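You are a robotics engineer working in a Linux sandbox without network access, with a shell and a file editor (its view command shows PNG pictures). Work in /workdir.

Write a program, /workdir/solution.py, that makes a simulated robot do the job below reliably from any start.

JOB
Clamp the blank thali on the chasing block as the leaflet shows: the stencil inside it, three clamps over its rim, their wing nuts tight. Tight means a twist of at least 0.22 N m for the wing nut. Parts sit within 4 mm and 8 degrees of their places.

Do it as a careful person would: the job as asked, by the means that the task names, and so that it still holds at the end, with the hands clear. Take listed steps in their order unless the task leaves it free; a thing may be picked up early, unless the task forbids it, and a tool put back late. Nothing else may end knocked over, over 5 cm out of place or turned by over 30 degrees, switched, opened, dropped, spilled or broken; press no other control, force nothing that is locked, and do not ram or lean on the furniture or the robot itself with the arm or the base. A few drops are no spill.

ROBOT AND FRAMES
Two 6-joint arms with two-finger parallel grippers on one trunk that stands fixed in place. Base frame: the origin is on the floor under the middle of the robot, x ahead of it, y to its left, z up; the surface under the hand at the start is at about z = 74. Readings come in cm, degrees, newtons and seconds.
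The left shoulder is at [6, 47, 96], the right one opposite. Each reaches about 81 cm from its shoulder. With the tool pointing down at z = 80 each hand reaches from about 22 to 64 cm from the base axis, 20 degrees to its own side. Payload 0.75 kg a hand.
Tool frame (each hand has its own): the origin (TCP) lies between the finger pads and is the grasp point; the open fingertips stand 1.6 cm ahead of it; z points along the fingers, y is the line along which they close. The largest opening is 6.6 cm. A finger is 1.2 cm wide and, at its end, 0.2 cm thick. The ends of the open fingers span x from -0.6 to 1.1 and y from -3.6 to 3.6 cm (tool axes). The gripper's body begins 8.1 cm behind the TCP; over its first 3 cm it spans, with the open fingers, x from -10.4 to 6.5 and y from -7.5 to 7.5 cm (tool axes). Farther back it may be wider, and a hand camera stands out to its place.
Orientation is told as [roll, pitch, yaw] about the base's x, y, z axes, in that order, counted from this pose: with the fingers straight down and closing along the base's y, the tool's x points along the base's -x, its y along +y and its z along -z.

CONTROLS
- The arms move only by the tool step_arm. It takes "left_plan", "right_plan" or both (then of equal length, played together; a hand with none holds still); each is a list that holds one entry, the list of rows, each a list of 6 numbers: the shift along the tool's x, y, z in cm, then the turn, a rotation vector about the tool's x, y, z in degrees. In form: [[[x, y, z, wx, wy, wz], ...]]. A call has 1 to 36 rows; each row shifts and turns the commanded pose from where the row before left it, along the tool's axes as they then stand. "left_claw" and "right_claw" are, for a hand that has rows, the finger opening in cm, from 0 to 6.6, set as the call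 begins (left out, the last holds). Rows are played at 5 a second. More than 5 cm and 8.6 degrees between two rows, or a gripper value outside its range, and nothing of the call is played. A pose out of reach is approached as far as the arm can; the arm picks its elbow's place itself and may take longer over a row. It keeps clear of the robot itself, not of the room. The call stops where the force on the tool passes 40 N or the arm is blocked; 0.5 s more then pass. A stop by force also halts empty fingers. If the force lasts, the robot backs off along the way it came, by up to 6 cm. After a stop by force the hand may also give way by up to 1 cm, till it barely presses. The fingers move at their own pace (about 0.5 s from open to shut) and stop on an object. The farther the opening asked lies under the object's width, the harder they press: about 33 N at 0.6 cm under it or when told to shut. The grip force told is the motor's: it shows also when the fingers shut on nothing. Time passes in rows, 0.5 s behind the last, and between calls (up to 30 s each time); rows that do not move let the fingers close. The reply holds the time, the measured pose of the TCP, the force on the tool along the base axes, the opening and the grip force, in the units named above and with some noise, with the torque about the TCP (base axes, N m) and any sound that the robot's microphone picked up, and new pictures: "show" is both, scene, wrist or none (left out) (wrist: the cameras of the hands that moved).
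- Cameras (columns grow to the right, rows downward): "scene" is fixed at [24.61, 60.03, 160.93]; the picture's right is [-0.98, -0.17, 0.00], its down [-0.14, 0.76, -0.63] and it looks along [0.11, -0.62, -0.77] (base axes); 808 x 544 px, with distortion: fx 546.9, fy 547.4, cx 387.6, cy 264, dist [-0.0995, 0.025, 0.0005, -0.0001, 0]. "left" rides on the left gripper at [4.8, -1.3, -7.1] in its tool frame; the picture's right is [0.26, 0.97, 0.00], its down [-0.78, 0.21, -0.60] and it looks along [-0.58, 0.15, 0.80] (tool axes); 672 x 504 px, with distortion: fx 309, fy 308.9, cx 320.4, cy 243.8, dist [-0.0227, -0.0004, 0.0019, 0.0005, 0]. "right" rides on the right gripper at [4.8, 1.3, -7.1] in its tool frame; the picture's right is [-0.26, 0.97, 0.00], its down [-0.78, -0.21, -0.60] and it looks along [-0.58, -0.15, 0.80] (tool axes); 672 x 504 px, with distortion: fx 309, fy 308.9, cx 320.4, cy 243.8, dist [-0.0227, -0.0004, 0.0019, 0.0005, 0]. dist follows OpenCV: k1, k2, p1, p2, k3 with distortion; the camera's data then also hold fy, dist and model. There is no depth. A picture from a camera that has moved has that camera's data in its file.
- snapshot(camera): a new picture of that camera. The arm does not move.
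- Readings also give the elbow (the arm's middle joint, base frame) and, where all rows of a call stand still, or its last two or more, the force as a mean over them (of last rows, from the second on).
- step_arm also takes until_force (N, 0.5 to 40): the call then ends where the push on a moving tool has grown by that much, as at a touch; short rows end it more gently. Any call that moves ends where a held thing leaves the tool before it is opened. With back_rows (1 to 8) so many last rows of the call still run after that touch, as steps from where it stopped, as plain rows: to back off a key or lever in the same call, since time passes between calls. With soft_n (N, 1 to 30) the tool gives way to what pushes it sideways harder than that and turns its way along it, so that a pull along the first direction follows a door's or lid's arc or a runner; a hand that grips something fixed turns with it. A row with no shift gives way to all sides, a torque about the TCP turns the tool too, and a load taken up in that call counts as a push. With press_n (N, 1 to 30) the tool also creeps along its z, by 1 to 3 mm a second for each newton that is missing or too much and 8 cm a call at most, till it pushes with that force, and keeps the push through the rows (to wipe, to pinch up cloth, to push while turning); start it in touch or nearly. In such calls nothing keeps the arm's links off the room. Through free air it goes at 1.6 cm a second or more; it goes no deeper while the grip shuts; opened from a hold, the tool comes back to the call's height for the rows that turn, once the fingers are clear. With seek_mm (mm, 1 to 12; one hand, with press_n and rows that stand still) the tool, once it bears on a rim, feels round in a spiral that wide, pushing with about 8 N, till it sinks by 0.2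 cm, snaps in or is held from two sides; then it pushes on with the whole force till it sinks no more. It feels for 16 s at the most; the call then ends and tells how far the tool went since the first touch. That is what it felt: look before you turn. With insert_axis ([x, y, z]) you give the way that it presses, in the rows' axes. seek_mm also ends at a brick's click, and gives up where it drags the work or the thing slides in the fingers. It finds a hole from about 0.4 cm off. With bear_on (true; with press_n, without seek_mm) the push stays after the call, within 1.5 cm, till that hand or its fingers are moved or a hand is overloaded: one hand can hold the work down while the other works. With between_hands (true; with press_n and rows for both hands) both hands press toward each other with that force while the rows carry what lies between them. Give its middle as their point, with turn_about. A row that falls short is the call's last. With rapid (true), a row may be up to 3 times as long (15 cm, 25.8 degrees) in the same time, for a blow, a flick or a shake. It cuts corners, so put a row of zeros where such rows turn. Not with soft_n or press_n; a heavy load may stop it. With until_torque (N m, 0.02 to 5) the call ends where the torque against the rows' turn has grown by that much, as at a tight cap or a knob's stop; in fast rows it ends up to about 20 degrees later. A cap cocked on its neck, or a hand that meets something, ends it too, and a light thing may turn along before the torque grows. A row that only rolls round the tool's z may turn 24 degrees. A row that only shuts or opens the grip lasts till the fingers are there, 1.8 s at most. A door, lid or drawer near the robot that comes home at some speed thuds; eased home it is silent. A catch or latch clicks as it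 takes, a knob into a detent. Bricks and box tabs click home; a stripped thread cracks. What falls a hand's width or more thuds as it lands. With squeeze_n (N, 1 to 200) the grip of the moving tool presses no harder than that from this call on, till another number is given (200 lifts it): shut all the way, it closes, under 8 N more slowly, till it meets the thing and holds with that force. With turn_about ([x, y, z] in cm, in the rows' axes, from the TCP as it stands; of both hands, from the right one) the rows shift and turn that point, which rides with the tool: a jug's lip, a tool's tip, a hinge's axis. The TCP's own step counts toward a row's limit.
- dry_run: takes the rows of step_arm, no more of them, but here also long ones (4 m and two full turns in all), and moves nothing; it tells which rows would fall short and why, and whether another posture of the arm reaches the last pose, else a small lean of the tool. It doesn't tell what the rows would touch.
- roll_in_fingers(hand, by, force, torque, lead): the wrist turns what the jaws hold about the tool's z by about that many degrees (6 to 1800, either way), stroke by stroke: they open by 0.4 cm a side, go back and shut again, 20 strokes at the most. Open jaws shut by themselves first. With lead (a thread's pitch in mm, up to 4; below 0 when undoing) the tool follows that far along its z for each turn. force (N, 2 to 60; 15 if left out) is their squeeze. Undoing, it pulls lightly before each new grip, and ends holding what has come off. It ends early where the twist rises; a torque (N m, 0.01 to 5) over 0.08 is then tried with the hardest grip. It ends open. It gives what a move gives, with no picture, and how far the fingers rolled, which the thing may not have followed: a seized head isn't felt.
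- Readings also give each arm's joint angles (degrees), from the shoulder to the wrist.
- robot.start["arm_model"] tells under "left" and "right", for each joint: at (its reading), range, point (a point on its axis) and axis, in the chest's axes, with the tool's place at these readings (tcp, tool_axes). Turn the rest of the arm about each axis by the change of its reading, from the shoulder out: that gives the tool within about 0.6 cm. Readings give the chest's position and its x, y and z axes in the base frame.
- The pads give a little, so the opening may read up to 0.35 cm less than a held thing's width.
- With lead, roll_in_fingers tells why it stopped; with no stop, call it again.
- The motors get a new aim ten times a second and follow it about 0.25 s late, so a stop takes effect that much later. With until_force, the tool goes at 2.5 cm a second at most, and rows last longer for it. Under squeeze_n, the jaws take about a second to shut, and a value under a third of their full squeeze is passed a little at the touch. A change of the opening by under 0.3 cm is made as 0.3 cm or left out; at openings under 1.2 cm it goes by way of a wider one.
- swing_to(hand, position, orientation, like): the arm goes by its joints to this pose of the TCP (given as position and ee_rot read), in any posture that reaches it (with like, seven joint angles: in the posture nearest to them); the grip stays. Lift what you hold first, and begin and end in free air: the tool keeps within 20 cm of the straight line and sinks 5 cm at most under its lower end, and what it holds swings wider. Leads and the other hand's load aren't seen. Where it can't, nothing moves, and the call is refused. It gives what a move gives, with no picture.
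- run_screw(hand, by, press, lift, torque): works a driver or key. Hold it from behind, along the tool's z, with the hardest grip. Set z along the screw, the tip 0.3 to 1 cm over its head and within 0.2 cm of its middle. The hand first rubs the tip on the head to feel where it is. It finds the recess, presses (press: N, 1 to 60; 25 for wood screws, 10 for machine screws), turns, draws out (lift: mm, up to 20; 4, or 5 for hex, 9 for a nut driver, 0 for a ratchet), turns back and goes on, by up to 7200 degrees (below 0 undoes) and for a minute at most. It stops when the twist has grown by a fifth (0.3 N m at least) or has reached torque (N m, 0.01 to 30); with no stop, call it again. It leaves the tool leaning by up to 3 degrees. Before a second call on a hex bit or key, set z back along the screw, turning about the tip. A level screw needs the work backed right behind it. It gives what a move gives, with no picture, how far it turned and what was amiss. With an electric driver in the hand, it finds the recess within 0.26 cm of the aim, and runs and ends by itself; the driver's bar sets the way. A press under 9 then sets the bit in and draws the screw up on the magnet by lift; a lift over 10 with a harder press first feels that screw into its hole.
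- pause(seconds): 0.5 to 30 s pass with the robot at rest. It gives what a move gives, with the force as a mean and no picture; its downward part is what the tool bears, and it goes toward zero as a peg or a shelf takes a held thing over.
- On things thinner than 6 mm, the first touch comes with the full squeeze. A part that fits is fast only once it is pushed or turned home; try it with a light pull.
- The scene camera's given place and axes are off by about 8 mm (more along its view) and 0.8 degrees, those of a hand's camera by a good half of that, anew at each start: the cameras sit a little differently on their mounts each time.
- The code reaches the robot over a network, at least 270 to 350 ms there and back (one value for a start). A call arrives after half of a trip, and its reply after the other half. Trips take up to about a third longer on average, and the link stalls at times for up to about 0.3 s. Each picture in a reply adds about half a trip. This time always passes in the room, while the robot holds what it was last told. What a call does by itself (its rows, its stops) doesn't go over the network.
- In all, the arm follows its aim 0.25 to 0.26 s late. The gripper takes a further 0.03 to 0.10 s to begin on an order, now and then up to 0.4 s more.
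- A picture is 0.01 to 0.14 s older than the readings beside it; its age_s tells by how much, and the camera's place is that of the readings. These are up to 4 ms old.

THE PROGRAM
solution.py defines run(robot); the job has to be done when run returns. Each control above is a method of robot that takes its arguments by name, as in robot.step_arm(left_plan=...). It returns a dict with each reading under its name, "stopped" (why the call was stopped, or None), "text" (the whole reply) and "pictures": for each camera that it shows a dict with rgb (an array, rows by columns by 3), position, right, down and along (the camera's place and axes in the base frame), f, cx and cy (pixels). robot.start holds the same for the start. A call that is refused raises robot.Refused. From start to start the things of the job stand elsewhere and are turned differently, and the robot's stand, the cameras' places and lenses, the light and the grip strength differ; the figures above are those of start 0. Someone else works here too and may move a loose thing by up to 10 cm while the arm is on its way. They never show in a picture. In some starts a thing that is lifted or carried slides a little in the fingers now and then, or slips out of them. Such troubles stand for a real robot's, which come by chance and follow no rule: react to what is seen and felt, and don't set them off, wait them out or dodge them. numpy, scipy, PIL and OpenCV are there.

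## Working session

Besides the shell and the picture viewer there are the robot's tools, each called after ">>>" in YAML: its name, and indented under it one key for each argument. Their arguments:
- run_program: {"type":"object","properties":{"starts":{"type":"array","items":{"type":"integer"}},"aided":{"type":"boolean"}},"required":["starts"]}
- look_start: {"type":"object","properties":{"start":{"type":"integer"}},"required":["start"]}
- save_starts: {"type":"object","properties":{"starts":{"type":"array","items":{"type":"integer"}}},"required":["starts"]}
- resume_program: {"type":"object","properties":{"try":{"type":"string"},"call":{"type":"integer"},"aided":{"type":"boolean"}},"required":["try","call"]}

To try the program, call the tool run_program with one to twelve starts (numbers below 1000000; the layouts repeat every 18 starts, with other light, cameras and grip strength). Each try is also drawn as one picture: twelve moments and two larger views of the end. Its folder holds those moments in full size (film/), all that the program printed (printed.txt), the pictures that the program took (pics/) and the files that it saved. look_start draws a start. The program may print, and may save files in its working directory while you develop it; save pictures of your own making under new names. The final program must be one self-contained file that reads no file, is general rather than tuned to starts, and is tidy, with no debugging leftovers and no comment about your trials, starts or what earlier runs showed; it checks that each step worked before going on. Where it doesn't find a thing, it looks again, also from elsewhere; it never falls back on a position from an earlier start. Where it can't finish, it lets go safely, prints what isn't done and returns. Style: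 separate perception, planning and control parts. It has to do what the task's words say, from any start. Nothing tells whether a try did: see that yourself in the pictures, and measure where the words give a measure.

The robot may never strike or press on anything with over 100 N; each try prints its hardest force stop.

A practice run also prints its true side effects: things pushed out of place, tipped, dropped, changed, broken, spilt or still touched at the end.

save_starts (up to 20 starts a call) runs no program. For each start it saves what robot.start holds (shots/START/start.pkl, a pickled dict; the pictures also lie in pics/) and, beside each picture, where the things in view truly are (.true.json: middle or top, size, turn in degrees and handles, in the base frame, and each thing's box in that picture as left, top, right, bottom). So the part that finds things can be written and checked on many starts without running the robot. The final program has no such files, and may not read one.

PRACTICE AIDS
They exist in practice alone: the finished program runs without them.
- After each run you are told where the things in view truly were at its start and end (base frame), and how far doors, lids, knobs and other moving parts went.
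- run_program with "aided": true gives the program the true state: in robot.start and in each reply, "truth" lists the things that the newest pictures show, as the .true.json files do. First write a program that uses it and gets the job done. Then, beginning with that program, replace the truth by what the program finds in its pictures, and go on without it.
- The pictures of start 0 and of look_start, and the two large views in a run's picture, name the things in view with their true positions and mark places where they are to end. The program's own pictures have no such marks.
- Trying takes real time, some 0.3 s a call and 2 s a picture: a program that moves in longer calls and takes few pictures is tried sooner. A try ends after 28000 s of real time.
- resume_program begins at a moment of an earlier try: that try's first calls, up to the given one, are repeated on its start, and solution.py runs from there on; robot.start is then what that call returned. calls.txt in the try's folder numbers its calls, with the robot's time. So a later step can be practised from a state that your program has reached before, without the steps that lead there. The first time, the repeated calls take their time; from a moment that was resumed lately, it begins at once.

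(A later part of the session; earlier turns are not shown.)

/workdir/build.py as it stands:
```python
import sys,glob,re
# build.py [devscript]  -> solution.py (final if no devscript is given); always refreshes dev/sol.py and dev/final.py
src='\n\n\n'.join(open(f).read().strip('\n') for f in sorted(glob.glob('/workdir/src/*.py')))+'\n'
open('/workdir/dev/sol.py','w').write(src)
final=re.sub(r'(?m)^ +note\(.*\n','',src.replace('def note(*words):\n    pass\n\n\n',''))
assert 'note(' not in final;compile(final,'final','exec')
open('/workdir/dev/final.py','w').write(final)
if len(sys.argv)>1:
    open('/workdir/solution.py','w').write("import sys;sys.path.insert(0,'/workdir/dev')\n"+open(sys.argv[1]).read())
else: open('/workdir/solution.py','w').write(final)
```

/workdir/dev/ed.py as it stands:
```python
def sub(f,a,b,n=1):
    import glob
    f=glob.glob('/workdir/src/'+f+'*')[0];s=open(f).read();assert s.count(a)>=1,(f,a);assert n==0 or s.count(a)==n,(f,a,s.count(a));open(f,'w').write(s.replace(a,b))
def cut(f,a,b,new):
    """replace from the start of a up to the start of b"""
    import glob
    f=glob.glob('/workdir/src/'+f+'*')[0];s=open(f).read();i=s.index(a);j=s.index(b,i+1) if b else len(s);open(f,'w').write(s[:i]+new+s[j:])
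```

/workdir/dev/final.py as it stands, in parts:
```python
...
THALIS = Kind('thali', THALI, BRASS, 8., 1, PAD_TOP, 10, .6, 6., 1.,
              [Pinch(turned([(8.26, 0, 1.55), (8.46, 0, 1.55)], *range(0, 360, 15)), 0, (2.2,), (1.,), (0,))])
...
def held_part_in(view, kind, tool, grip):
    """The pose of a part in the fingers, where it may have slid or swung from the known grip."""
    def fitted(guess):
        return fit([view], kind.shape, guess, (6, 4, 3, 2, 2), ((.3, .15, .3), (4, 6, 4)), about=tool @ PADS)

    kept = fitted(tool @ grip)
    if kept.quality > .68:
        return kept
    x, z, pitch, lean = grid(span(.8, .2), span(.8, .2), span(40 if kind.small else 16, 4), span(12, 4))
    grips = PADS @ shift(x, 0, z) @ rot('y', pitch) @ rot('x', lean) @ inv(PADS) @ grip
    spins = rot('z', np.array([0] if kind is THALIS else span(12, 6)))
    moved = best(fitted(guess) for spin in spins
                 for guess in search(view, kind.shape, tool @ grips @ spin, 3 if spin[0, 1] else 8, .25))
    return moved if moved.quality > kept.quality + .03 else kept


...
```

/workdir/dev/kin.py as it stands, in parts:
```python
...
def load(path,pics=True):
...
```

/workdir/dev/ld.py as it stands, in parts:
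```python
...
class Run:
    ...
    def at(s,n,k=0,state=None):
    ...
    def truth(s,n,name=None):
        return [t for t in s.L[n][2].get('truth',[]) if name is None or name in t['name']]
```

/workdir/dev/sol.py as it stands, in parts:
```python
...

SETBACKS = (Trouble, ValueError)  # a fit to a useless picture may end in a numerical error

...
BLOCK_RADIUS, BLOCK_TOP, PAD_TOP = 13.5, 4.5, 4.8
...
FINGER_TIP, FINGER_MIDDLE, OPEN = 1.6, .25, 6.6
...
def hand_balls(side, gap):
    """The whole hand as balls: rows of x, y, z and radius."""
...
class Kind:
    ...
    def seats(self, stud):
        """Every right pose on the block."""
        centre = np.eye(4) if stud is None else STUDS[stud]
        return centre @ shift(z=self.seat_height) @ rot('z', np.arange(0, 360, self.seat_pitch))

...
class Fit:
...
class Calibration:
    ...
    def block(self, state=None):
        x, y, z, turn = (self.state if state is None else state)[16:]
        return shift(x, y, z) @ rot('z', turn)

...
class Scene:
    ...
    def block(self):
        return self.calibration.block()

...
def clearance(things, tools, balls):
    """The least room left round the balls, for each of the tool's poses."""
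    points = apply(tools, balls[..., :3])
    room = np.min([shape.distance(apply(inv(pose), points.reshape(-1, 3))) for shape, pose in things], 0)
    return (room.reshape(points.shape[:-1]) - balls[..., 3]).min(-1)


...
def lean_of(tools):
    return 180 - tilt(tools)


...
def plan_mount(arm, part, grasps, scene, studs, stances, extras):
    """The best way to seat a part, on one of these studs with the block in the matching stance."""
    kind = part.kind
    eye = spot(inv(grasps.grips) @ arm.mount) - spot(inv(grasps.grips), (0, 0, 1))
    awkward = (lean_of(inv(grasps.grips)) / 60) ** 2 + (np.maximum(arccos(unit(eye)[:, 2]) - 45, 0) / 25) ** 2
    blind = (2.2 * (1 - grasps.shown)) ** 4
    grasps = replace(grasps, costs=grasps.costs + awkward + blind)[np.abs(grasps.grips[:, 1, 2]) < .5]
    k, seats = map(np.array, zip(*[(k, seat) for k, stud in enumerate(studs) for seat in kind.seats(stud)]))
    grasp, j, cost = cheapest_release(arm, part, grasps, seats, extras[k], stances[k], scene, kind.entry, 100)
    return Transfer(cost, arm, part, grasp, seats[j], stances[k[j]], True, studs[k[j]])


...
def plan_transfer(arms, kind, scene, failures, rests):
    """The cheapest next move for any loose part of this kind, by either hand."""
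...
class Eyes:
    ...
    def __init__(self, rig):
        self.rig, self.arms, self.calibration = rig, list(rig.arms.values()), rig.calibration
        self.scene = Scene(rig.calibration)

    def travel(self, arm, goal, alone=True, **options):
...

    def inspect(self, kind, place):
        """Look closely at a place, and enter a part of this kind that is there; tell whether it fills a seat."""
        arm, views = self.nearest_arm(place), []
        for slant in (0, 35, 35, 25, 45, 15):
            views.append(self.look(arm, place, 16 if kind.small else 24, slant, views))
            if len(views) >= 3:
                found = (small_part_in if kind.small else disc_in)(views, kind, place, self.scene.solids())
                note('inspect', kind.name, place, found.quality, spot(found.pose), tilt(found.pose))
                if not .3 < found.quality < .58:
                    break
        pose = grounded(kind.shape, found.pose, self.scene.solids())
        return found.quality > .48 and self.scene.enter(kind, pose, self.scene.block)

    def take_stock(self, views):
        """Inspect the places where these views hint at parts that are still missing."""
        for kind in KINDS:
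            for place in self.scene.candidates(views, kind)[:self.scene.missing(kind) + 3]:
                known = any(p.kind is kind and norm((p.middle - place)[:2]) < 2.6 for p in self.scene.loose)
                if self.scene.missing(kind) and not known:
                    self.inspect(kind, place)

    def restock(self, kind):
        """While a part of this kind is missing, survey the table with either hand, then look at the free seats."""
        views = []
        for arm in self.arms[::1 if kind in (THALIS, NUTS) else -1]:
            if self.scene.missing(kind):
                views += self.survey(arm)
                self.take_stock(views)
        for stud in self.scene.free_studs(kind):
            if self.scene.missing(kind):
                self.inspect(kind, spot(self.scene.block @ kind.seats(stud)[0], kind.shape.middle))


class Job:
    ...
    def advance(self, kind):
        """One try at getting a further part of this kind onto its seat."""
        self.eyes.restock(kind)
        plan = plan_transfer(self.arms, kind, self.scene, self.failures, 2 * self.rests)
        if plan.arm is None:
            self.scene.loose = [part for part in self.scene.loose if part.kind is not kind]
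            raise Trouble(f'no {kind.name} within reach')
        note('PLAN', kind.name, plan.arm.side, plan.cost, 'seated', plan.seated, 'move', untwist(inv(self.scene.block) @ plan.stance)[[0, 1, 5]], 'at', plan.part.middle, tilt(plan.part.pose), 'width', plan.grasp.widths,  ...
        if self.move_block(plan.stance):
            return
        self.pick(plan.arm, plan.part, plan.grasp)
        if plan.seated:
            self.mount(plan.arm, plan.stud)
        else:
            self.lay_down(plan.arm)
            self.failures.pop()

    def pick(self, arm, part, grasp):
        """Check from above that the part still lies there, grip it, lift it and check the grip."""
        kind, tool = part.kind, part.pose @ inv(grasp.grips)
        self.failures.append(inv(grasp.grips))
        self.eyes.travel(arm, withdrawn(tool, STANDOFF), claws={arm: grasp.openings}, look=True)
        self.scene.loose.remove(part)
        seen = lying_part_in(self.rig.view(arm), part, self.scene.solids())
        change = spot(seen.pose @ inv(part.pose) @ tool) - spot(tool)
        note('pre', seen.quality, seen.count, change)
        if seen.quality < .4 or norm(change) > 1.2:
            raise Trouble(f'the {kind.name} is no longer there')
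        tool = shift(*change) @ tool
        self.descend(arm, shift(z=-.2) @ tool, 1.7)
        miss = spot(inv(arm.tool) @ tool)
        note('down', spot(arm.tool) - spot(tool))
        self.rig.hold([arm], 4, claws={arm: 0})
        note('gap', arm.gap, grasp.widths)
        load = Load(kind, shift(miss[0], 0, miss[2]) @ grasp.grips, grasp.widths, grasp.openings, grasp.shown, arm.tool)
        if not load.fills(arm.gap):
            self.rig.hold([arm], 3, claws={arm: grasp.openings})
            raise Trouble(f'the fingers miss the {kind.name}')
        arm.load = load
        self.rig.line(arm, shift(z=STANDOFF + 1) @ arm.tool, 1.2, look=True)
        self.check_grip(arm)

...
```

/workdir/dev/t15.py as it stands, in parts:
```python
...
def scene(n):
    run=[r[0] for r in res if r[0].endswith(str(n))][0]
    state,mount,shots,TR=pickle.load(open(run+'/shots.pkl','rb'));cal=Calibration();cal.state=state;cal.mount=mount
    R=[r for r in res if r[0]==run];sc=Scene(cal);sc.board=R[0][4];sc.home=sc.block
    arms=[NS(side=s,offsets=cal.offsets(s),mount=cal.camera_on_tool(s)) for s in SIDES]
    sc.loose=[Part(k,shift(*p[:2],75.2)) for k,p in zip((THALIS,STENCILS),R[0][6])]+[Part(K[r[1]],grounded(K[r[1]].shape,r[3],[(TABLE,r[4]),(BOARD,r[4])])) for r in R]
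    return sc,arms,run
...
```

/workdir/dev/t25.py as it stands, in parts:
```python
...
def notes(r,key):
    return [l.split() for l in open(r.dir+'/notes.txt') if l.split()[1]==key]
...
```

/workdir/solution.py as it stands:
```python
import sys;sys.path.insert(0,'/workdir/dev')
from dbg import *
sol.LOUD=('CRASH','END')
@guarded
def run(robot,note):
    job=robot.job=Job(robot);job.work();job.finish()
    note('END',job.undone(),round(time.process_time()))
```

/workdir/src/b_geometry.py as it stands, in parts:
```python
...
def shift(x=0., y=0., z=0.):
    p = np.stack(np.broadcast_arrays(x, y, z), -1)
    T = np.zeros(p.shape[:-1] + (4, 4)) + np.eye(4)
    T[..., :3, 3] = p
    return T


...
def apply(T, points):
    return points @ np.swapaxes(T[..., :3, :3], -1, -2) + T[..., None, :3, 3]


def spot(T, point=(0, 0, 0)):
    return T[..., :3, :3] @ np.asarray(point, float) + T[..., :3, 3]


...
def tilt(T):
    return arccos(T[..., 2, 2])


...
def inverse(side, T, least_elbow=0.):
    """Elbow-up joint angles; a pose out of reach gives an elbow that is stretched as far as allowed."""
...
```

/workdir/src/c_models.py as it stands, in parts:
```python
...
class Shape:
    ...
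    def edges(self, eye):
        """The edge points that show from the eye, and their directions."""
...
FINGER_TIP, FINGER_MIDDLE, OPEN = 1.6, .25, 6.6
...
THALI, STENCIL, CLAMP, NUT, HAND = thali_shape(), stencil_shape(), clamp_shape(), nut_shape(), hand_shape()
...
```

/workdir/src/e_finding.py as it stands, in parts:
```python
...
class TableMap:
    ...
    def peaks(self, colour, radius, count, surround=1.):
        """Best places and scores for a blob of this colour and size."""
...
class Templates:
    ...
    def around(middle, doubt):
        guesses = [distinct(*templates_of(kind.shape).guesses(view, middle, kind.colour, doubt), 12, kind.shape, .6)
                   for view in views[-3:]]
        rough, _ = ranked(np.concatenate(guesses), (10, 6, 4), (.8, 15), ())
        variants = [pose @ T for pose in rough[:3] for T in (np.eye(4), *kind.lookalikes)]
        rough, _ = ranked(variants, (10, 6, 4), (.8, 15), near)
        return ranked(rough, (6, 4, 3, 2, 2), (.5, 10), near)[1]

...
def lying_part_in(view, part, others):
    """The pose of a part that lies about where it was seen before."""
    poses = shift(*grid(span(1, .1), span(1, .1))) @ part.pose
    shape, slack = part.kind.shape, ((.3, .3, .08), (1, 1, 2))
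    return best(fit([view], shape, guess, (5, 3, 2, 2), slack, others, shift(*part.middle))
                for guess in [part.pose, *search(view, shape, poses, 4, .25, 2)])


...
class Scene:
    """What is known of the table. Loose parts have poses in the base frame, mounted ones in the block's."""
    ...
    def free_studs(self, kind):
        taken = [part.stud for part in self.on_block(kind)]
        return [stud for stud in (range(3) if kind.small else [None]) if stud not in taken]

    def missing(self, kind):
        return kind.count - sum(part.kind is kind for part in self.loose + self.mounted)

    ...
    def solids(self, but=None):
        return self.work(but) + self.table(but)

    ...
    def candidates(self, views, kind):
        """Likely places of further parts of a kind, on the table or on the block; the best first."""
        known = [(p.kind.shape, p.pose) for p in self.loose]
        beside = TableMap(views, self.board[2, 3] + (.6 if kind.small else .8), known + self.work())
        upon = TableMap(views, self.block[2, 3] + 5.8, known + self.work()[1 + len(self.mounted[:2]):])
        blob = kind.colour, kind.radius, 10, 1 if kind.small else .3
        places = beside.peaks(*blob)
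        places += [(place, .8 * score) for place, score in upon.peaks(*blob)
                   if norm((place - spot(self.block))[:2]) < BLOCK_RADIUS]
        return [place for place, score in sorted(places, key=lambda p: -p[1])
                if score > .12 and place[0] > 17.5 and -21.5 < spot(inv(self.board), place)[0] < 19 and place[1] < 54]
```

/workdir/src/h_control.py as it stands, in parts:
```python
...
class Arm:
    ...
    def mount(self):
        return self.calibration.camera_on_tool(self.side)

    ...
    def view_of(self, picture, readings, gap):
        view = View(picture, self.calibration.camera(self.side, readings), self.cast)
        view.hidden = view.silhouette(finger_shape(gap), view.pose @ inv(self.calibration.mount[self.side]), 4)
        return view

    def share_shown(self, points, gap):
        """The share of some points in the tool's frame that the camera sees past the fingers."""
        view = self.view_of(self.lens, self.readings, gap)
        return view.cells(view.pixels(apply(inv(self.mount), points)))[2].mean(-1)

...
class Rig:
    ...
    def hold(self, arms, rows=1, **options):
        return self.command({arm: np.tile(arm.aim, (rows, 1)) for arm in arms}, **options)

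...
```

```bash
cd /workdir/dev; cat > a_tmp.py <<'E'
from t25 import *
r=Run('032_start160')
j=r.at(52,k=9)
for arm in j.arms[:1]:
  for flip in (0,180):
    out=[]
    for pitch in range(-48,49,12):
        # tool in thali frame
        tool=shift(8.36,0,1.55)@rot('z',-90)@DOWN@rot('y',pitch)@rot('z',flip)@shift(-FINGER_MIDDLE,0,1.-FINGER_TIP)
        grip=inv(tool)
        v=arm.view_of(arm.lens,arm.readings,.25)
        pts,_=v.edges(THALI,arm.tool@grip,())
        sh=arm.share_shown(apply(grip,THALI.points)[::5],.2)
        rim=apply(rot('z',np.arange(0,360,5)),np.array([[8.9,0,1.9]]))[:,0]
        sr=arm.share_shown(apply(grip,rim),.2)
        out.append(f'{pitch}: {len(pts)} {sh:.2f} {sr:.2f}')
    print(arm.side,flip,' | '.join(out))
E
python3 a_tmp.py; cd ..; grep -n "def thali_shape" -A12 src/c_models.py; sed -n 288,358p src/c_models.py
```

```text
left 0 -48: 16 0.33 0.22 | -36: 17 0.18 0.10 | -24: 16 0.05 0.06 | -12: 9 0.07 0.07 | 0: 10 0.08 0.07 | 12: 10 0.08 0.07 | 24: 11 0.08 0.07 | 36: 13 0.10 0.08 | 48: 16 0.11 0.10
left 180 -48: 48 0.33 0.29 | -36: 31 0.23 0.11 | -24: 26 0.13 0.08 | -12: 29 0.08 0.07 | 0: 27 0.08 0.07 | 12: 27 0.08 0.08 | 24: 29 0.11 0.08 | 36: 29 0.18 0.07 | 48: 29 0.28 0.18
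149:def thali_shape():
150-    s = Shape(.35)
151-    inner = THALI_RADIUS - THALI_WALL
152-    s.circle(THALI_RADIUS, THALI_HEIGHT - .03)
153-    s.circle(8.33, .1)
154-    s.cone(8.1, 0, 8.1, THALI_FLOOR, sides=24)
155-    section = ((8.15, 0), (8.33, 0), (inner + .04, THALI_HEIGHT), (THALI_RADIUS, THALI_HEIGHT))
156-    wall = np.stack([ring(r, z, 24) for r, z in section], 1)
157-    for k in range(24):
158-        s.solid(np.r_[wall[k - 1], wall[k]])
159-    return s
160-
161-
        low, high = self.brightness
        bright = np.clip(np.minimum(tones[..., 2] - low, high - tones[..., 2]) / .2 + .5, 0, 1)
        off = (((tones[..., :2] - self.hue) / self.tolerance) ** 2).sum(-1)
        return (bright / (1 + off ** 2)).astype(np.float32)


FELT = Colour((-.37, .2), (.17, .15), (3.5, 5.2))
BRASS = Colour((.04, .28), (.075, .14), (4.45, 6))
STEEL = Colour((-.04, -.04), (.08, .09), (4.7, 6))
BLACK_STEEL = Colour((-.04, -.06), (.11, .12), (3, 5))


@dataclass
class Pinch:
    """Pairs of opposite spots on a part; the tool may pitch about the line that joins them."""
    pairs: np.ndarray
    flaw: float = 0.
    spares: tuple = (1.3, .6)
    depths: tuple = (.55, .9)
    leans: tuple = (-15, 0, 15)
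    slides: tuple = (0,)


def turned(pair, *angles):
    return apply(rot('z', np.array(angles)), np.array(pair, float))


@dataclass(eq=False)
class Kind:
    """A kind of part. Over its seat, it arrives at the entry height, meets its guides at the contact height,
    and may be let go from the drop height."""
    name: str
    shape: Shape
    colour: Colour
    radius: float
    count: int
    seat_height: float
    seat_pitch: float
    contact: float
    entry: float
    drop: float
    pinches: list
    rests: tuple = ((0, 0, 1),)
    wobble: float = 0.
    lookalikes: tuple = ()

    @property
    def small(self):
        return self.count > 1

    def seats(self, stud):
        """Every right pose on the block."""
        centre = np.eye(4) if stud is None else STUDS[stud]
        return centre @ shift(z=self.seat_height) @ rot('z', np.arange(0, 360, self.seat_pitch))

    def seated(self, stud, pose):
        """A pose on the block with the errors of seeing taken out, or None if it is not a right one."""
        off, nut = inv(self.seats(stud)) @ pose, self.seat_height > CLAMP_TOP
        x, y, z = spot(off[0])
        square = self.seat_pitch < LEAF_PITCH or np.abs(yaw(off)).min() < 5
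        play = .9 if nut else .28 + .05 * self.small
        if not square or np.hypot(x, y) > play or z > .35 + .25 * nut or tilt(off[0]) > 4 + 6 * nut:
            return None
        place = shift(z=z * nut) if self.small else shift(x, y, min(z, .1))
        return self.seats(stud)[0] @ place @ rot('z', yaw(off[0]))


def turn_about(point, axis, degrees):
    return shift(*point) @ twist(np.r_[0, 0, 0, degrees * unit(np.array(axis))]) @ shift(*-np.array(point))
```

```bash
cd /workdir/dev; cat > a_tmp.py <<'E'
from t25 import *
for g in ['032_start160','032_start163','032_start168','031_start146','031_start137','032_start167','032_start158']:
    r=Run(g);print(g)
    end=[int(l[0]) for l in notes(r,'PLAN') if l[2]!='thali']
    end=end[0] if end else 999
    for l in notes(r,'grip'):
        n=int(l[0])
        if n>end:break
        j=r.at(n,k=9);a=[a for a in j.arms if a.load]
        if not a:continue
        a=a[0]
        T=r.truth(n,'thali')
        T=[t for t in T if 'sten' not in t['name']]
        P=a.tool@a.load.pose
        print(n,l[2:4],'est tilt',tilt(P).round(1),spot(P,THALI.middle).round(2),[(t.get('middle'),t.get('size'),t.get('tilt')) for t in T])
print(T)
E
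python3 a_tmp.py
```

```text
032_start160
59 ['0.68', '12'] est tilt 20.0 [49.23 25.47 82.2 ] [(None, [17.0, 17.0, 2.0], 6)]
60 ['0.48', '12'] est tilt 1.0 [45.76  0.32 86.79] [(None, [17.0, 17.0, 2.0], 22)]
66 ['0.68', '11'] est tilt 1.0 [45.68 -0.39 82.56] [(None, [17.0, 17.0, 2.0], 9)]
69 ['0.72', '13'] est tilt 17.4 [45.68 -1.07 83.74] [(None, [17.0, 17.0, 2.0], 8)]
107 ['0.68', '11'] est tilt 16.2 [49.12 26.64 83.09] [(None, [17.0, 17.0, 2.0], 5)]
108 ['0.56', '11'] est tilt 0.8 [45.91  0.03 86.62] [(None, [17.0, 17.0, 2.0], 19)]
114 ['0.68', '11'] est tilt 0.6 [45.52 -0.16 82.61] [(None, [17.0, 17.0, 2.0], 9)]
117 ['0.69', '11'] est tilt 0.3 [45.72 -0.09 82.35] [(None, [17.0, 17.0, 2.0], 6)]
032_start163
58 ['0.70', '25'] est tilt 6.2 [44.34 24.57 80.56] [(None, [17.0, 17.0, 2.0], 6)]
59 ['0.61', '28'] est tilt 9.3 [41.43 -6.52 87.78] [(None, [17.0, 17.0, 2.0], 17)]
65 ['0.73', '27'] est tilt 1.3 [41.1  -6.67 81.01] [(None, [17.0, 17.0, 2.0], 0)]
69 ['0.80', '29'] est tilt 4.3 [41.21 -6.78 81.82] [(None, [17.0, 17.0, 2.0], 5)]
73 ['0.78', '30'] est tilt 0.3 [41.2  -6.66 82.03] [(None, [17.0, 17.0, 2.0], 5)]
032_start168
80 ['0.78', '25'] est tilt 7.8 [46.59 25.62 81.61] [(None, [17.0, 17.0, 2.0], 4)]
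81 ['0.68', '25'] est tilt 2.2 [47.36 -0.2  87.01] [(None, [17.0, 17.0, 2.0], 12)]
84 ['0.77', '25'] est tilt 0.5 [47.26 -0.23 82.54] [(None, [17.0, 17.0, 2.0], 8)]
031_start146
58 ['0.66', '16'] est tilt 2.0 [55.3  20.43 81.04] [(None, [17.0, 17.0, 2.0], 5)]
59 ['0.70', '15'] est tilt 1.0 [51.83 -5.09 86.6 ] [(None, [17.0, 17.0, 2.0], 4)]
62 ['0.70', '15'] est tilt 0.2 [51.65 -5.24 82.25] [(None, [17.0, 17.0, 2.0], 4)]
85 ['0.75', '31'] est tilt 4.3 [51.72 -5.53 85.11] [(None, [17.0, 17.0, 2.0], 6)]
86 ['0.74', '31'] est tilt 0.6 [51.67 -5.16 87.08] [(None, [17.0, 17.0, 2.0], 9)]
89 ['0.74', '32'] est tilt 0.1 [51.67 -5.09 82.49] [(None, [17.0, 17.0, 2.0], 8)]
031_start137
58 ['0.72', '17'] est tilt 1.5 [56.48 30.52 81.17] [(None, [17.0, 17.0, 2.0], 6)]
59 ['0.73', '16'] est tilt 2.2 [52.33 -4.41 85.9 ] [(None, [17.0, 17.0, 2.0], 6)]
63 ['0.71', '16'] est tilt 0.4 [52.37 -4.78 82.42] [(None, [17.0, 17.0, 2.0], 4)]
88 ['0.86', '42'] est tilt 6.7 [51.99 -4.62 84.  ] [(None, [17.0, 17.0, 2.0], 7)]
89 ['0.88', '42'] est tilt 0.4 [52.49 -4.76 86.86] [(None, [17.0, 17.0, 2.0], 1)]
92 ['0.89', '42'] est tilt 0.2 [52.3  -4.68 82.19] [(None, [17.0, 17.0, 2.0], 0)]
032_start167
59 ['0.70', '12'] est tilt 2.6 [58.66 26.42 80.84] [(None, [17.0, 17.0, 2.0], 4)]
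60 ['0.70', '12'] est tilt 1.2 [50.97 -3.33 86.97] [(None, [17.0, 17.0, 2.0], 3)]
63 ['0.70', '12'] est tilt 0.5 [50.89 -3.4  82.49] [(None, [17.0, 17.0, 2.0], 2)]
032_start158
60 ['0.76', '26'] est tilt 7.8 [45.68 28.52 82.16] [(None, [17.0, 17.0, 2.0], 7)]
61 ['0.76', '26'] est tilt 8.2 [42.83 23.54 82.44] [(None, [17.0, 17.0, 2.0], 7)]
73 ['0.78', '22'] est tilt 5.8 [42.25 23.55 80.62] [(None, [17.0, 17.0, 2.0], 4)]
74 ['0.79', '23'] est tilt 1.4 [42.89 -6.73 85.75] [(None, [17.0, 17.0, 2.0], 2)]
77 ['0.77', '22'] est tilt 2.0 [42.66 -7.22 82.24] [(None, [17.0, 17.0, 2.0], 2)]
[{'name': 'blank brass thali', 'centre': [42.4, -6.6, 82.5], 'size': [17.0, 17.0, 2.0], 'yaw': -112.0, 'tilt': 2, 'foot_top_z': [81.2, 83.8]}]
```

```bash
cd /workdir/dev; cat > a_tmp.py <<'E'
from ed import *
sub('g','''    blind = (2.2 * (1 - grasps.shown)) ** 4
''','''    inside = grasps.grips[:, 1, 3] * arm.mount[1, 3] > 5  # from within its wall, little of the thali's outline shows
    blind = (2.2 * (1 - grasps.shown)) ** 4 + .7 * inside
''')
sub('i','''        self.eyes.restock(kind)
        plan =''','''        self.eyes.restock(kind)
        if not self.scene.free_studs(kind):
            return
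        plan =''')
sub('i','''        """While a part of this kind is missing, survey the table with either hand, then look at the free seats."""
        views = []
''','''        """While a part of this kind is missing, look where one was last seen, survey the table with either hand,
        then look at the free seats."""
        views, lost, self.lost = [], self.lost, None
        if lost and lost.kind is kind and self.scene.missing(kind):
            self.inspect(kind, lost.middle)
''')
sub('i','''        self.scene = Scene(rig.calibration)
''','''        self.scene, self.lost = Scene(rig.calibration), None
''')
sub('i','''        self.scene.loose.remove(part)
        seen = lying_part_in(self.rig.view(arm), part, self.scene.solids())
''','''        self.scene.loose.remove(part)
        self.eyes.lost = part
        seen = self.eyes.sight_part(arm, part, grasp.openings)
''')
sub('i','''    def inspect(self, kind, place):
''','''    def sight_part(self, arm, part, opening):
        """A loose part's pose as the hand above it sees it. Where a finger hides it, the hand opens for a look;
        a part that stays hidden is left to the check of the grip."""
        view, things = self.rig.view(arm), self.scene.solids()
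        hidden = len(view.edges(part.kind.shape, part.pose, things)[0]) < 50 and part.kind.small
        if hidden and clearance(things, arm.tool, hand_balls(arm.side, OPEN)) > .3:
            self.rig.hold([arm], 3, claws={arm: OPEN}, look=True)
            view = self.rig.view(arm)
            self.rig.hold([arm], 3, claws={arm: opening})
        if hidden and len(view.edges(part.kind.shape, part.pose, things)[0]) < 40:
            return Fit(part.pose, 1.)
        return lying_part_in(view, part, things)

    def inspect(self, kind, place):
''')
sub('i','''self.scene.candidates(views, kind)[:self.scene.missing(kind) + 3]:''','''self.scene.candidates(views, kind):''')
cut('e','''        places = beside.peaks(*blob)
''',None,'''        around = [(place, score) for place, score in beside.peaks(*blob)
                  if place[0] > 17.5 and -21.5 < spot(inv(self.board), place)[0] < 19 and place[1] < 54]
        on_top = [(place, .8 * score) for place, score in upon.peaks(*blob)
                  if norm((place - spot(self.block))[:2]) < BLOCK_RADIUS]
        places = around[:self.missing(kind) + 3] + on_top[:3]
        return [place for place, score in sorted(places, key=lambda p: -p[1]) if score > .12]
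''')
sub('a','''SETBACKS = (Trouble, ValueError)  # a fit to a useless picture may end in a numerical error''','''SETBACKS = (Trouble, ValueError, IndexError, cv2.error)  # a useless picture may leave a fit with nothing to go on''')
E
python3 a_tmp.py; cd ..; python3 build.py dev/x3.py; tail -22 src/e_finding.py; cat dev/t21.py; cat dev/x3.py; grep -h " pre " runs/03[0-2]_*/notes.txt runs/029_*/notes.txt | awk '{print $4}' | sort -n | head -60 | tr '\n' ' '
```

```text
    def solids(self, but=None):
        return self.work(but) + self.table(but)

    def bounds(self):
        return [(ROOM, np.eye(4)), (UNSEEN, np.eye(4)) if self.board is None else (LEAFLET_ZONE, self.board)]

    def hazards(self):
        """What to stay clear of on the way, wherever the loose parts may have got to."""
        return self.bounds() + ([] if self.board is None else [(CLUTTER, self.board), *self.solids()])

    def candidates(self, views, kind):
        """Likely places of further parts of a kind, on the table or on the block; the best first."""
        known = [(p.kind.shape, p.pose) for p in self.loose]
        beside = TableMap(views, self.board[2, 3] + (.6 if kind.small else .8), known + self.work())
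        upon = TableMap(views, self.block[2, 3] + 5.8, known + self.work()[1 + len(self.mounted[:2]):])
        blob = kind.colour, kind.radius, 10, 1 if kind.small else .3
        around = [(place, score) for place, score in beside.peaks(*blob)
                  if place[0] > 17.5 and -21.5 < spot(inv(self.board), place)[0] < 19 and place[1] < 54]
        on_top = [(place, .8 * score) for place, score in upon.peaks(*blob)
                  if norm((place - spot(self.block))[:2]) < BLOCK_RADIUS]
        places = around[:self.missing(kind) + 3] + on_top[:3]
        return [place for place, score in sorted(places, key=lambda p: -p[1]) if score > .12]
from t15 import *
import t15
def mk(sc,arms):
    import ld
    j=ld.Run('024_start0').at(268);out=[]
    for a in j.arms:a.calibration=sc.calibration;a.readings=inverse(a.side,PARKING[a.side])
    return j.arms
def go(sc,arms,stance):
    cal=sc.calibration;o=''
    for k in range(6):
        left=untwist(inv(sc.block)@stance)
        if abs(left[5])<5 and norm(left[:2])<1:break
        try:g,h=plan_stroke(arms,sc,stance,[])
        except Trouble:o+='X';g=stance
        else:o+=f'~{max(map(lean_of,h)):.0f}'
        cal.block_moved(g,0,0)
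    d=spot(sc.block)-spot(sc.home)
    return o and f' {o}({d[0]:.0f},{d[1]:.0f},{yaw(inv(sc.home)@sc.block):.0f})'
if __name__=='__main__':
  ns=sorted({r[0][-2:] for r in res})[int(sys.argv[1])::2]
  for n in (sys.argv[2:] or ns):
    sc,arms,run=scene(n);arms=mk(sc,arms);cal=sc.calibration
    out=n+f' {spot(sc.block)[:2].round()} {wrap(yaw(sc.block),120):.0f}';t0=time.time()
    for kind in KINDS:
        out+=' |' if kind.small else ''
        rests=0
        while sc.free_studs(kind):
            p=plan_transfer(arms,kind,sc,[],rests)
            if p.arm is None:
                out+=' NONE';q=[q for q in sc.loose if q.kind is kind][0];sc.loose.remove(q);st=sc.free_studs(kind)[0];sc.mounted.append(Part(kind,kind.seats(st)[0],st));continue
            m=go(sc,arms,p.stance);out+=m
            if len(out)>450:break
            if m:continue
            if kind.small:out+=f" {p.arm.side[0]}{p.cost:.1f}/{lean_of(sc.block@p.target@inv(p.grasp.grips)):.0f}"
            if not p.seated:
                out+='R'+('s' if tilt(p.target)>50 else '')+str(spot(sc.block@p.target)[:2].round().astype(int).tolist()).replace(' ','');p.part.pose=sc.block@p.target;rests+=2
                continue
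            rests=0;sc.loose.remove(p.part);sc.mounted.append(Part(kind,p.target,p.stud))
            while kind is NUTS:
                try:a,st,att=plan_fork(arms,sc,sc.mounted[-1])
                except Trouble:out+='[XX]';break
                m=go(sc,arms,st);out+=m
                if not m:out+=f'[{a.side[0]}{lean_of(att):.0f}]';break
    print(out,round(time.time()-t0),flush=True)
from dbg import *
sol.LOUD=('CRASH','END')
@guarded
def run(robot,note):
    job=robot.job=Job(robot);job.work();job.finish()
    note('END',job.undone(),round(time.process_time()))
0 5 6 7 8 12 13 15 20 23 24 25 26 26 27 27 27 28 28 32 33 34 35 35 36 36 37 39 45 46 47 49 55 58 62 65 66 67 69 71 72 74 76 76 79 80 81 82 82 82 84 85 85 87 87 87 89 89 90 90 
```

```bash
cd /workdir/dev; cat > a_tmp.py <<'E'
from t25 import *
import glob
for d in sorted(glob.glob('/workdir/runs/03[12]_start*')):
    if not os.path.isdir(d):continue
    g=os.path.basename(d);r=Run(g)
    n=int([l for l in notes(r,'PLAN')][0][0])
    j=r.at(n,k=9)
    p=plan_transfer(j.arms,THALIS,j.scene,[],0)
    a=p.arm
    v=a.view_of(a.lens,a.readings,.25)
    print(g,a.side,round(p.cost,2),p.seated,lean_of(j.scene.block@p.target@inv(p.grasp.grips)).round(),len(v.edges(THALI,a.tool@p.grasp.grips,())[0]),inverse(a.side,j.scene.block@p.target@inv(p.grasp.grips)).round(),flush=True)
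E
python3 a_tmp.py
```

```text
Traceback (most recent call last):
  File "/workdir/dev/a_tmp.py", line 4, in <module>
    if not os.path.isdir(d):continue
           ^^
NameError: name 'os' is not defined. Did you forget to import 'os'?
```

```bash
cd /workdir/dev; sed -i 's/^import glob/import glob,os/' a_tmp.py; python3 a_tmp.py
```

```text
031_start130 left 0.69 True 30.0 17 [-49.  55.  52.  26.  53. 124.]
031_start137 left 0.66 True 30.0 16 [-49.  54.  54.  26.  52. 123.]
031_start138 left 0.63 True 30.0 59 [-43.  54.  54.  24.  50. 130.]
031_start139 left 0.19 True 1.0 32 [-65.  49.  59.   0.  73.  36.]
031_start144 left 0.14 True 0.0 15 [ -59.   44.   69.    0.   68. -122.]
031_start146 left 0.63 True 30.0 35 [-50.  53.  56.  27.  52. 122.]
031_start147 left 0.68 True 30.0 49 [-50.  56.  51.  26.  53. 123.]
031_start149 left 0.46 True 24.0 28 [-48.  51.  57.  19.  54. 130.]
031_start152 left 0.83 True 36.0 51 [-52.  55.  55.  34.  48. 116.]
032_start138 left 0.63 True 30.0 59 [-43.  54.  54.  24.  50. 130.]
032_start153 left 0.16 True 0.0 43 [-62.  46.  65.   0.  69.  67.]
032_start154 left 0.5 True 24.0 24 [-60.  52.  56.  23.  59. 115.]
032_start156 left 0.63 True 30.0 24 [-43.  55.  54.  24.  50. 130.]
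032_start158 left 0.32 True 12.0 33 [-55.  52.  54.  11.  67. 122.]
032_start160 left 0.14 True 0.0 27 [-54.  47.  62.   0.  71.  61.]
032_start163 left 0.23 True 4.0 25 [-58.  51.  55.  -4.  73.  73.]
032_start167 left 0.46 True 24.0 25 [-48.  51.  57.  19.  54. 130.]
032_start168 left 0.15 True 0.0 27 [-51.  48.  61.   0.  71.  79.]
```

```bash
cd /workdir/dev; cat > a_tmp2.py <<'E'
from ed import *
sub('g','''    inside = grasps.grips[:, 1, 3] * arm.mount[1, 3] > 5  # from within its wall, little of the thali's outline shows
    blind = (2.2 * (1 - grasps.shown)) ** 4 + .7 * inside
''','''    blind = (2.2 * (1 - grasps.shown)) ** 4
    if kind is THALIS:  # a camera on the inner side of the wall sees little of its outline
        blind = blind + .7 * (grasps.grips[:, 1, 3] * arm.mount[1, 3] > 0)
''')
sub('e','''    if kept.quality > .68:
''','''    if kept.quality > .71 * kept.count / (kept.count + 5):
''')
E
python3 a_tmp2.py; cd ..; python3 build.py dev/x3.py; awk 'length>120' dev/final.py; cd dev; python3 a_tmp.py | head -8
```

```text
031_start130 left 0.69 True 30.0 17 [-49.  55.  52.  26.  53. 124.]
031_start137 left 0.66 True 30.0 16 [-49.  54.  54.  26.  52. 123.]
031_start138 left 0.63 True 30.0 59 [-43.  54.  54.  24.  50. 130.]
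031_start139 left 0.19 True 1.0 32 [-65.  49.  59.   0.  73.  36.]
031_start144 left 0.14 True 0.0 29 [-59.  44.  68.   0.  68.  58.]
031_start146 left 0.63 True 30.0 35 [-50.  53.  56.  27.  52. 122.]
031_start147 left 0.68 True 30.0 49 [-50.  56.  51.  26.  53. 123.]
031_start149 left 0.46 True 24.0 28 [-48.  51.  57.  19.  54. 130.]Traceback (most recent call last):
  File "/workdir/dev/a_tmp.py", line 11, in <module>
    print(g,a.side,round(p.cost,2),p.seated,lean_of(j.scene.block@p.target@inv(p.grasp.grips)).round(),len(v.edges(THALI,a.tool@p.grasp.grips,())[0]),inverse(a.side,j.scene.block@p.target@inv(p.grasp.grips)).round(),flush=True)
    ~~~~~^^^^^^^^^^^^^^^^^^^^^^^^^^^^^^^^^^^^^^^^^^^^^^^^^^^^^^^^^^^^^^^^^^^^^^^^^^^^^^^^^^^^^^^^^^^^^^^^^^^^^^^^^^^^^^^^^^^^^^^^^^^^^^^^^^^^^^^^^^^^^^^^^^^^^^^^^^^^^^^^^^^^^^^^^^^^^^^^^^^^^^^^^^^^^^^^^^^^^^^^^^^^^^^^^^^^^^^^^^
BrokenPipeError: [Errno 32] Broken pipe
Exception ignored on flushing sys.stdout:
BrokenPipeError: [Errno 32] Broken pipe
```

>>> run_program:
  starts: [156,163,168,160,169,171,173,175,177]
  aided: true

```text
start 156: the program ran to its end; ended at 2073 s after 843 calls; force stops 0; side effects: none; picture: runs/033_start156/film.png
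truly, at the start (base frame, cm): chasing block middle [57.1, -0.4, 79.9], turned -90.0 degrees; blank brass thali middle [62.6, 28.8, 76.2], turned 79.0 degrees; leaf stencil middle [63.2, -34.4, 76.9], turned 166.0 degrees; step clamp middle [39.1, 0.8, 74.6], turned -67.0 degrees; step clamp middle [39.6, -27.5, 75.2], turned -18.0 degrees; step clamp middle [42.3, -37.0, 74.6], turned 146.0 degrees; wing nut middle [43.6, 31.6, 76.0], turned 134.0 degrees; wing nut middle [44.6, 24.2, 76.0], turned 27.0 degrees; wing nut middle [40.7, 16.7, 75.0], turned 61.0 degrees; chasing set board middle [56.6, -0.4, 76.2], turned -90.0 degrees
truly, at the end (base frame, cm): chasing block middle [55.5, -0.4, 79.9], turned -90.0 degrees; blank brass thali middle [55.5, -0.3, 81.0], turned 34.0 degrees; leaf stencil middle [55.6, -0.4, 82.0], turned 151.0 degrees; step clamp middle [65.8, -0.3, 81.3], turned 1.0 degrees; step clamp middle [50.5, -9.4, 81.3], turned -123.0 degrees; step clamp middle [50.3, 8.5, 81.3], turned 123.0 degrees; wing nut middle [65.8, -0.3, 84.1], turned 119.0 degrees; wing nut middle [50.3, 8.5, 84.1], turned -29.0 degrees; wing nut middle [50.4, -9.3, 84.1], turned 4.0 degrees
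843 END [] 137

start 163: the program ran to its end; ended at 1760 s after 701 calls; force stops 0; side effects: none; picture: runs/033_start163/film.png
truly, at the start (base frame, cm): chasing block middle [41.6, -6.6, 79.9], turned -90.0 degrees; blank brass thali middle [45.3, 24.7, 76.2], turned 105.0 degrees; leaf stencil middle [50.6, -39.8, 76.9], turned 167.0 degrees; step clamp middle [25.3, -38.8, 75.2], turned -59.0 degrees; step clamp middle [37.1, -25.7, 75.8], turned 122.0 degrees; step clamp middle [37.3, -33.2, 75.8], turned -74.0 degrees; wing nut middle [41.2, 11.3, 76.0], turned 1.0 degrees; wing nut middle [26.0, 31.2, 74.8], turned 156.0 degrees; wing nut middle [29.6, 19.9, 76.0], turned -92.0 degrees; chasing set board middle [41.1, -6.6, 76.2], turned -90.0 degrees; chasing block leaflet middle [72.5, 2.4, 87.3], turned -103.0 degrees
truly, at the end (base frame, cm): chasing block middle [41.8, -6.7, 79.9], turned -92.0 degrees; blank brass thali middle [41.9, -6.6, 81.0], turned 74.0 degrees; leaf stencil middle [42.0, -6.6, 82.0], turned -152.0 degrees; step clamp middle [52.2, -7.1, 81.3], turned -1.0 degrees; step clamp middle [36.3, -15.3, 81.3], turned -120.0 degrees; step clamp middle [37.0, 2.5, 81.3], turned 119.0 degrees; wing nut middle [36.3, -15.4, 84.1], turned -69.0 degrees; wing nut middle [52.1, -7.1, 84.1], turned 9.0 degrees; wing nut middle [37.1, 2.5, 84.1], turned -86.0 degrees; chasing set board middle [41.1, -6.6, 76.2], turned -90.0 degrees
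701 END [] 158

start 168: the program ran to its end; ended at 1788 s after 721 calls; force stops 0; side effects: none; picture: runs/033_start168/film.png
truly, at the start (base frame, cm): chasing block middle [47.1, -0.4, 79.9], turned -90.0 degrees; blank brass thali middle [51.5, 27.2, 76.2], turned 2.0 degrees; leaf stencil middle [52.0, -33.7, 76.9], turned 96.0 degrees; step clamp middle [30.3, 4.4, 75.0], turned 121.0 degrees; step clamp middle [32.0, -36.3, 74.8], turned -38.0 degrees; step clamp middle [31.6, -22.2, 75.1], turned -125.0 degrees; wing nut middle [35.9, 37.8, 74.7], turned 171.0 degrees; wing nut middle [29.9, 13.2, 74.9], turned -25.0 degrees; wing nut middle [29.9, -8.0, 74.9], turned 111.0 degrees; chasing set board middle [46.6, -0.4, 76.2], turned -90.0 degrees; chasing block leaflet middle [76.2, -0.4, 87.3], turned -95.0 degrees
truly, at the end (base frame, cm): chasing block middle [47.3, -0.5, 79.9], turned -90.0 degrees; blank brass thali middle [47.3, -0.4, 81.0], turned -38.0 degrees; leaf stencil middle [47.4, -0.6, 82.0], turned 179.0 degrees; step clamp middle [57.7, -0.7, 81.3], turned 0.0 degrees; step clamp middle [42.3, 8.4, 81.3], turned 122.0 degrees; step clamp middle [42.1, -9.5, 81.3], turned -123.0 degrees; wing nut middle [57.6, -0.6, 84.1], turned -31.0 degrees; wing nut middle [42.1, -9.4, 84.1], turned 91.0 degrees; wing nut middle [42.2, 8.4, 84.1], turned 106.0 degrees
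721 END [] 157

start 160: the program ran to its end; ended at 1943 s after 801 calls; force stops 0; side effects: none; picture: runs/033_start160/film.png
truly, at the start (base frame, cm): chasing block middle [45.8, -0.2, 79.9], turned -91.0 degrees; blank brass thali middle [50.1, 25.2, 76.2], turned -91.0 degrees; leaf stencil middle [55.3, -33.6, 76.9], turned -175.0 degrees; step clamp middle [41.6, -17.4, 75.8], turned 23.0 degrees; step clamp middle [41.4, -30.8, 75.8], turned -11.0 degrees; step clamp middle [32.5, -33.7, 76.8], turned -89.0 degrees; wing nut middle [43.4, 37.5, 74.9], turned 71.0 degrees; wing nut middle [34.6, 18.1, 76.0], turned -90.0 degrees; wing nut middle [28.3, 16.4, 74.8], turned -112.0 degrees; chasing set board middle [45.3, -0.2, 76.2], turned -91.0 degrees
truly, at the end (base frame, cm): chasing block middle [46.1, -0.4, 79.9], turned -89.0 degrees; blank brass thali middle [46.1, -0.5, 81.0], turned -130.0 degrees; leaf stencil middle [46.2, -0.4, 82.0], turned -119.0 degrees; step clamp middle [56.4, -0.2, 81.3], turned 0.0 degrees; step clamp middle [40.8, 8.5, 81.3], turned 119.0 degrees; step clamp middle [41.1, -9.3, 81.3], turned -120.0 degrees; wing nut middle [41.1, -9.4, 84.1], turned -69.0 degrees; wing nut middle [56.4, -0.2, 84.1], turned -116.0 degrees; wing nut middle [40.8, 8.5, 84.1], turned -63.0 degrees
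801 END [] 174

start 169: the program ran to its end; ended at 1606 s after 684 calls; force stops 0; side effects: none; picture: runs/033_start169/film.png
truly, at the start (base frame, cm): chasing block middle [39.4, -11.6, 79.9], turned -9.0 degrees; blank brass thali middle [46.1, 15.1, 76.2], turned -90.0 degrees; leaf stencil middle [50.1, -42.2, 76.9], turned 91.0 degrees; step clamp middle [24.8, -45.7, 74.6], turned -84.0 degrees; step clamp middle [24.8, -35.3, 75.0], turned 118.0 degrees; step clamp middle [37.0, -42.6, 75.8], turned -54.0 degrees; wing nut middle [33.3, 19.5, 76.0], turned 75.0 degrees; wing nut middle [25.6, 16.3, 75.0], turned 8.0 degrees; wing nut middle [30.8, 27.1, 74.8], turned 138.0 degrees; chasing set board middle [41.6, -10.4, 76.2], turned -90.0 degrees; chasing block leaflet middle [72.3, -7.9, 87.3], turned -89.0 degrees
truly, at the end (base frame, cm): chasing block middle [37.4, -11.7, 79.9], turned -10.0 degrees; blank brass thali middle [37.5, -11.6, 81.0], turned -148.0 degrees; leaf stencil middle [37.5, -11.6, 82.0], turned 140.0 degrees; step clamp middle [27.7, -15.1, 81.3], turned -160.0 degrees; step clamp middle [39.2, -1.5, 81.3], turned 80.0 degrees; step clamp middle [45.2, -18.3, 81.3], turned -42.0 degrees; wing nut middle [39.2, -1.5, 84.1], turned -60.0 degrees; wing nut middle [45.2, -18.3, 84.1], turned -37.0 degrees; wing nut middle [27.7, -15.1, 84.1], turned -45.0 degrees; chasing set board middle [41.6, -10.4, 76.2], turned -90.0 degrees
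684 END [] 95

start 171: the program ran to its end; ended at 1778 s after 711 calls; force stops 0; side effects: none; picture: runs/033_start171/film.png
truly, at the start (base frame, cm): chasing block middle [37.1, -5.4, 79.9], turned -90.0 degrees; blank brass thali middle [41.1, 20.1, 76.2], turned -90.0 degrees; leaf stencil middle [42.4, -30.4, 76.9], turned -90.0 degrees; step clamp middle [20.2, -23.0, 74.6], turned 91.0 degrees; step clamp middle [23.5, -30.9, 76.8], turned -136.0 degrees; step clamp middle [30.5, -34.3, 76.8], turned 54.0 degrees; wing nut middle [24.3, 29.6, 76.0], turned -46.0 degrees; wing nut middle [28.5, 23.9, 75.9], turned -22.0 degrees; wing nut middle [23.2, 18.7, 75.9], turned -156.0 degrees; chasing set board middle [36.6, -5.4, 76.2], turned -90.0 degrees; chasing block leaflet middle [64.7, -7.4, 87.3], turned -88.0 degrees
truly, at the end (base frame, cm): chasing block middle [37.3, -5.4, 79.9], turned -92.0 degrees; blank brass thali middle [37.4, -5.3, 81.0], turned -121.0 degrees; leaf stencil middle [37.6, -5.2, 82.0], turned -62.0 degrees; step clamp middle [47.6, -5.8, 81.3], turned -2.0 degrees; step clamp middle [31.9, -14.2, 81.3], turned -122.0 degrees; step clamp middle [32.4, 3.7, 81.3], turned 115.0 degrees; wing nut middle [31.9, -14.1, 84.1], turned -28.0 degrees; wing nut middle [47.6, -5.7, 84.1], turned -135.0 degrees; wing nut middle [32.4, 3.7, 84.1], turned -25.0 degrees; chasing set board middle [36.6, -5.4, 76.2], turned -90.0 degrees
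711 END [] 112

start 173: the program ran to its end; ended at 1849 s after 785 calls; force stops 0; side effects: none; picture: runs/033_start173/film.png
truly, at the start (base frame, cm): chasing block middle [52.1, -5.4, 79.9], turned -90.0 degrees; blank brass thali middle [56.8, 29.9, 76.2], turned 39.0 degrees; leaf stencil middle [58.1, -34.3, 76.9], turned 83.0 degrees; step clamp middle [36.2, -23.0, 76.0], turned -170.0 degrees; step clamp middle [38.3, -30.2, 75.8], turned -86.0 degrees; step clamp middle [45.1, -44.7, 74.6], turned 109.0 degrees; wing nut middle [34.2, 30.7, 74.8], turned -60.0 degrees; wing nut middle [35.3, 24.1, 74.8], turned -93.0 degrees; wing nut middle [34.5, -1.8, 74.9], turned 31.0 degrees; chasing set board middle [51.6, -5.4, 76.2], turned -90.0 degrees
truly, at the end (base frame, cm): chasing block middle [51.6, -3.9, 79.9], turned -92.0 degrees; blank brass thali middle [51.7, -3.9, 81.0], turned -47.0 degrees; leaf stencil middle [51.8, -3.8, 82.0], turned 118.0 degrees; step clamp middle [61.9, -4.4, 81.3], turned 1.0 degrees; step clamp middle [46.8, 5.2, 81.3], turned 115.0 degrees; step clamp middle [46.1, -12.7, 81.3], turned -122.0 degrees; wing nut middle [61.9, -4.3, 84.1], turned -143.0 degrees; wing nut middle [46.8, 5.2, 84.1], turned 38.0 degrees; wing nut middle [46.1, -12.6, 84.1], turned 48.0 degrees
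785 END [] 136

start 175: the program ran to its end; ended at 1754 s after 722 calls; force stops 0; side effects: none; picture: runs/033_start175/film.png
truly, at the start (base frame, cm): chasing block middle [37.4, -3.9, 79.9], turned 179.0 degrees; blank brass thali middle [44.6, 32.0, 76.2], turned 18.0 degrees; leaf stencil middle [46.7, -28.6, 76.9], turned -90.0 degrees; step clamp middle [26.8, -21.1, 76.3], turned -164.0 degrees; step clamp middle [25.8, -33.0, 75.2], turned 41.0 degrees; step clamp middle [30.2, -40.7, 75.2], turned 116.0 degrees; wing nut middle [26.9, 33.2, 75.0], turned -86.0 degrees; wing nut middle [24.3, 20.5, 75.1], turned -90.0 degrees; wing nut middle [30.8, 15.6, 75.9], turned -145.0 degrees; chasing set board middle [40.7, -3.7, 76.2], turned -90.0 degrees; chasing block leaflet middle [69.9, -5.7, 87.3], turned -91.0 degrees
truly, at the end (base frame, cm): chasing block middle [37.8, -4.2, 79.9], turned -178.0 degrees; blank brass thali middle [37.8, -4.2, 81.0], turned -55.0 degrees; leaf stencil middle [37.8, -4.0, 82.0], turned -57.0 degrees; step clamp middle [28.7, 0.7, 81.3], turned 156.0 degrees; step clamp middle [46.5, 1.4, 81.3], turned 29.0 degrees; step clamp middle [38.2, -14.5, 81.3], turned -87.0 degrees; wing nut middle [38.2, -14.5, 84.1], turned -66.0 degrees; wing nut middle [28.6, 0.6, 84.1], turned -38.0 degrees; wing nut middle [46.5, 1.3, 84.1], turned 34.0 degrees
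722 END [] 107

start 177: the program ran to its end; ended at 2004 s after 887 calls; force stops 0; side effects: none; picture: runs/033_start177/film.png
truly, at the start (base frame, cm): chasing block middle [47.1, -0.4, 79.9], turned -90.0 degrees; blank brass thali middle [53.7, 31.4, 76.2], turned -177.0 degrees; leaf stencil middle [52.4, -25.4, 76.9], turned -90.0 degrees; step clamp middle [29.1, 1.7, 75.0], turned 108.0 degrees; step clamp middle [30.0, -9.9, 74.6], turned 100.0 degrees; step clamp middle [48.1, -37.9, 75.0], turned -151.0 degrees; wing nut middle [30.6, 33.5, 75.0], turned 78.0 degrees; wing nut middle [38.8, 28.9, 75.9], turned 14.0 degrees; wing nut middle [33.8, 17.3, 75.9], turned 127.0 degrees; chasing set board middle [46.6, -0.4, 76.2], turned -90.0 degrees
truly, at the end (base frame, cm): chasing block middle [47.4, -0.6, 79.9], turned -88.0 degrees; blank brass thali middle [47.3, -0.6, 81.0], turned 139.0 degrees; leaf stencil middle [47.5, -0.6, 82.0], turned -88.0 degrees; step clamp middle [41.9, 8.2, 81.3], turned 125.0 degrees; step clamp middle [42.6, -9.6, 81.3], turned -117.0 degrees; step clamp middle [57.7, -0.2, 81.3], turned 1.0 degrees; wing nut middle [42.6, -9.7, 84.1], turned 50.0 degrees; wing nut middle [57.7, -0.1, 84.1], turned -172.0 degrees; wing nut middle [41.9, 8.2, 84.1], turned 85.0 degrees
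887 END [] 143
```

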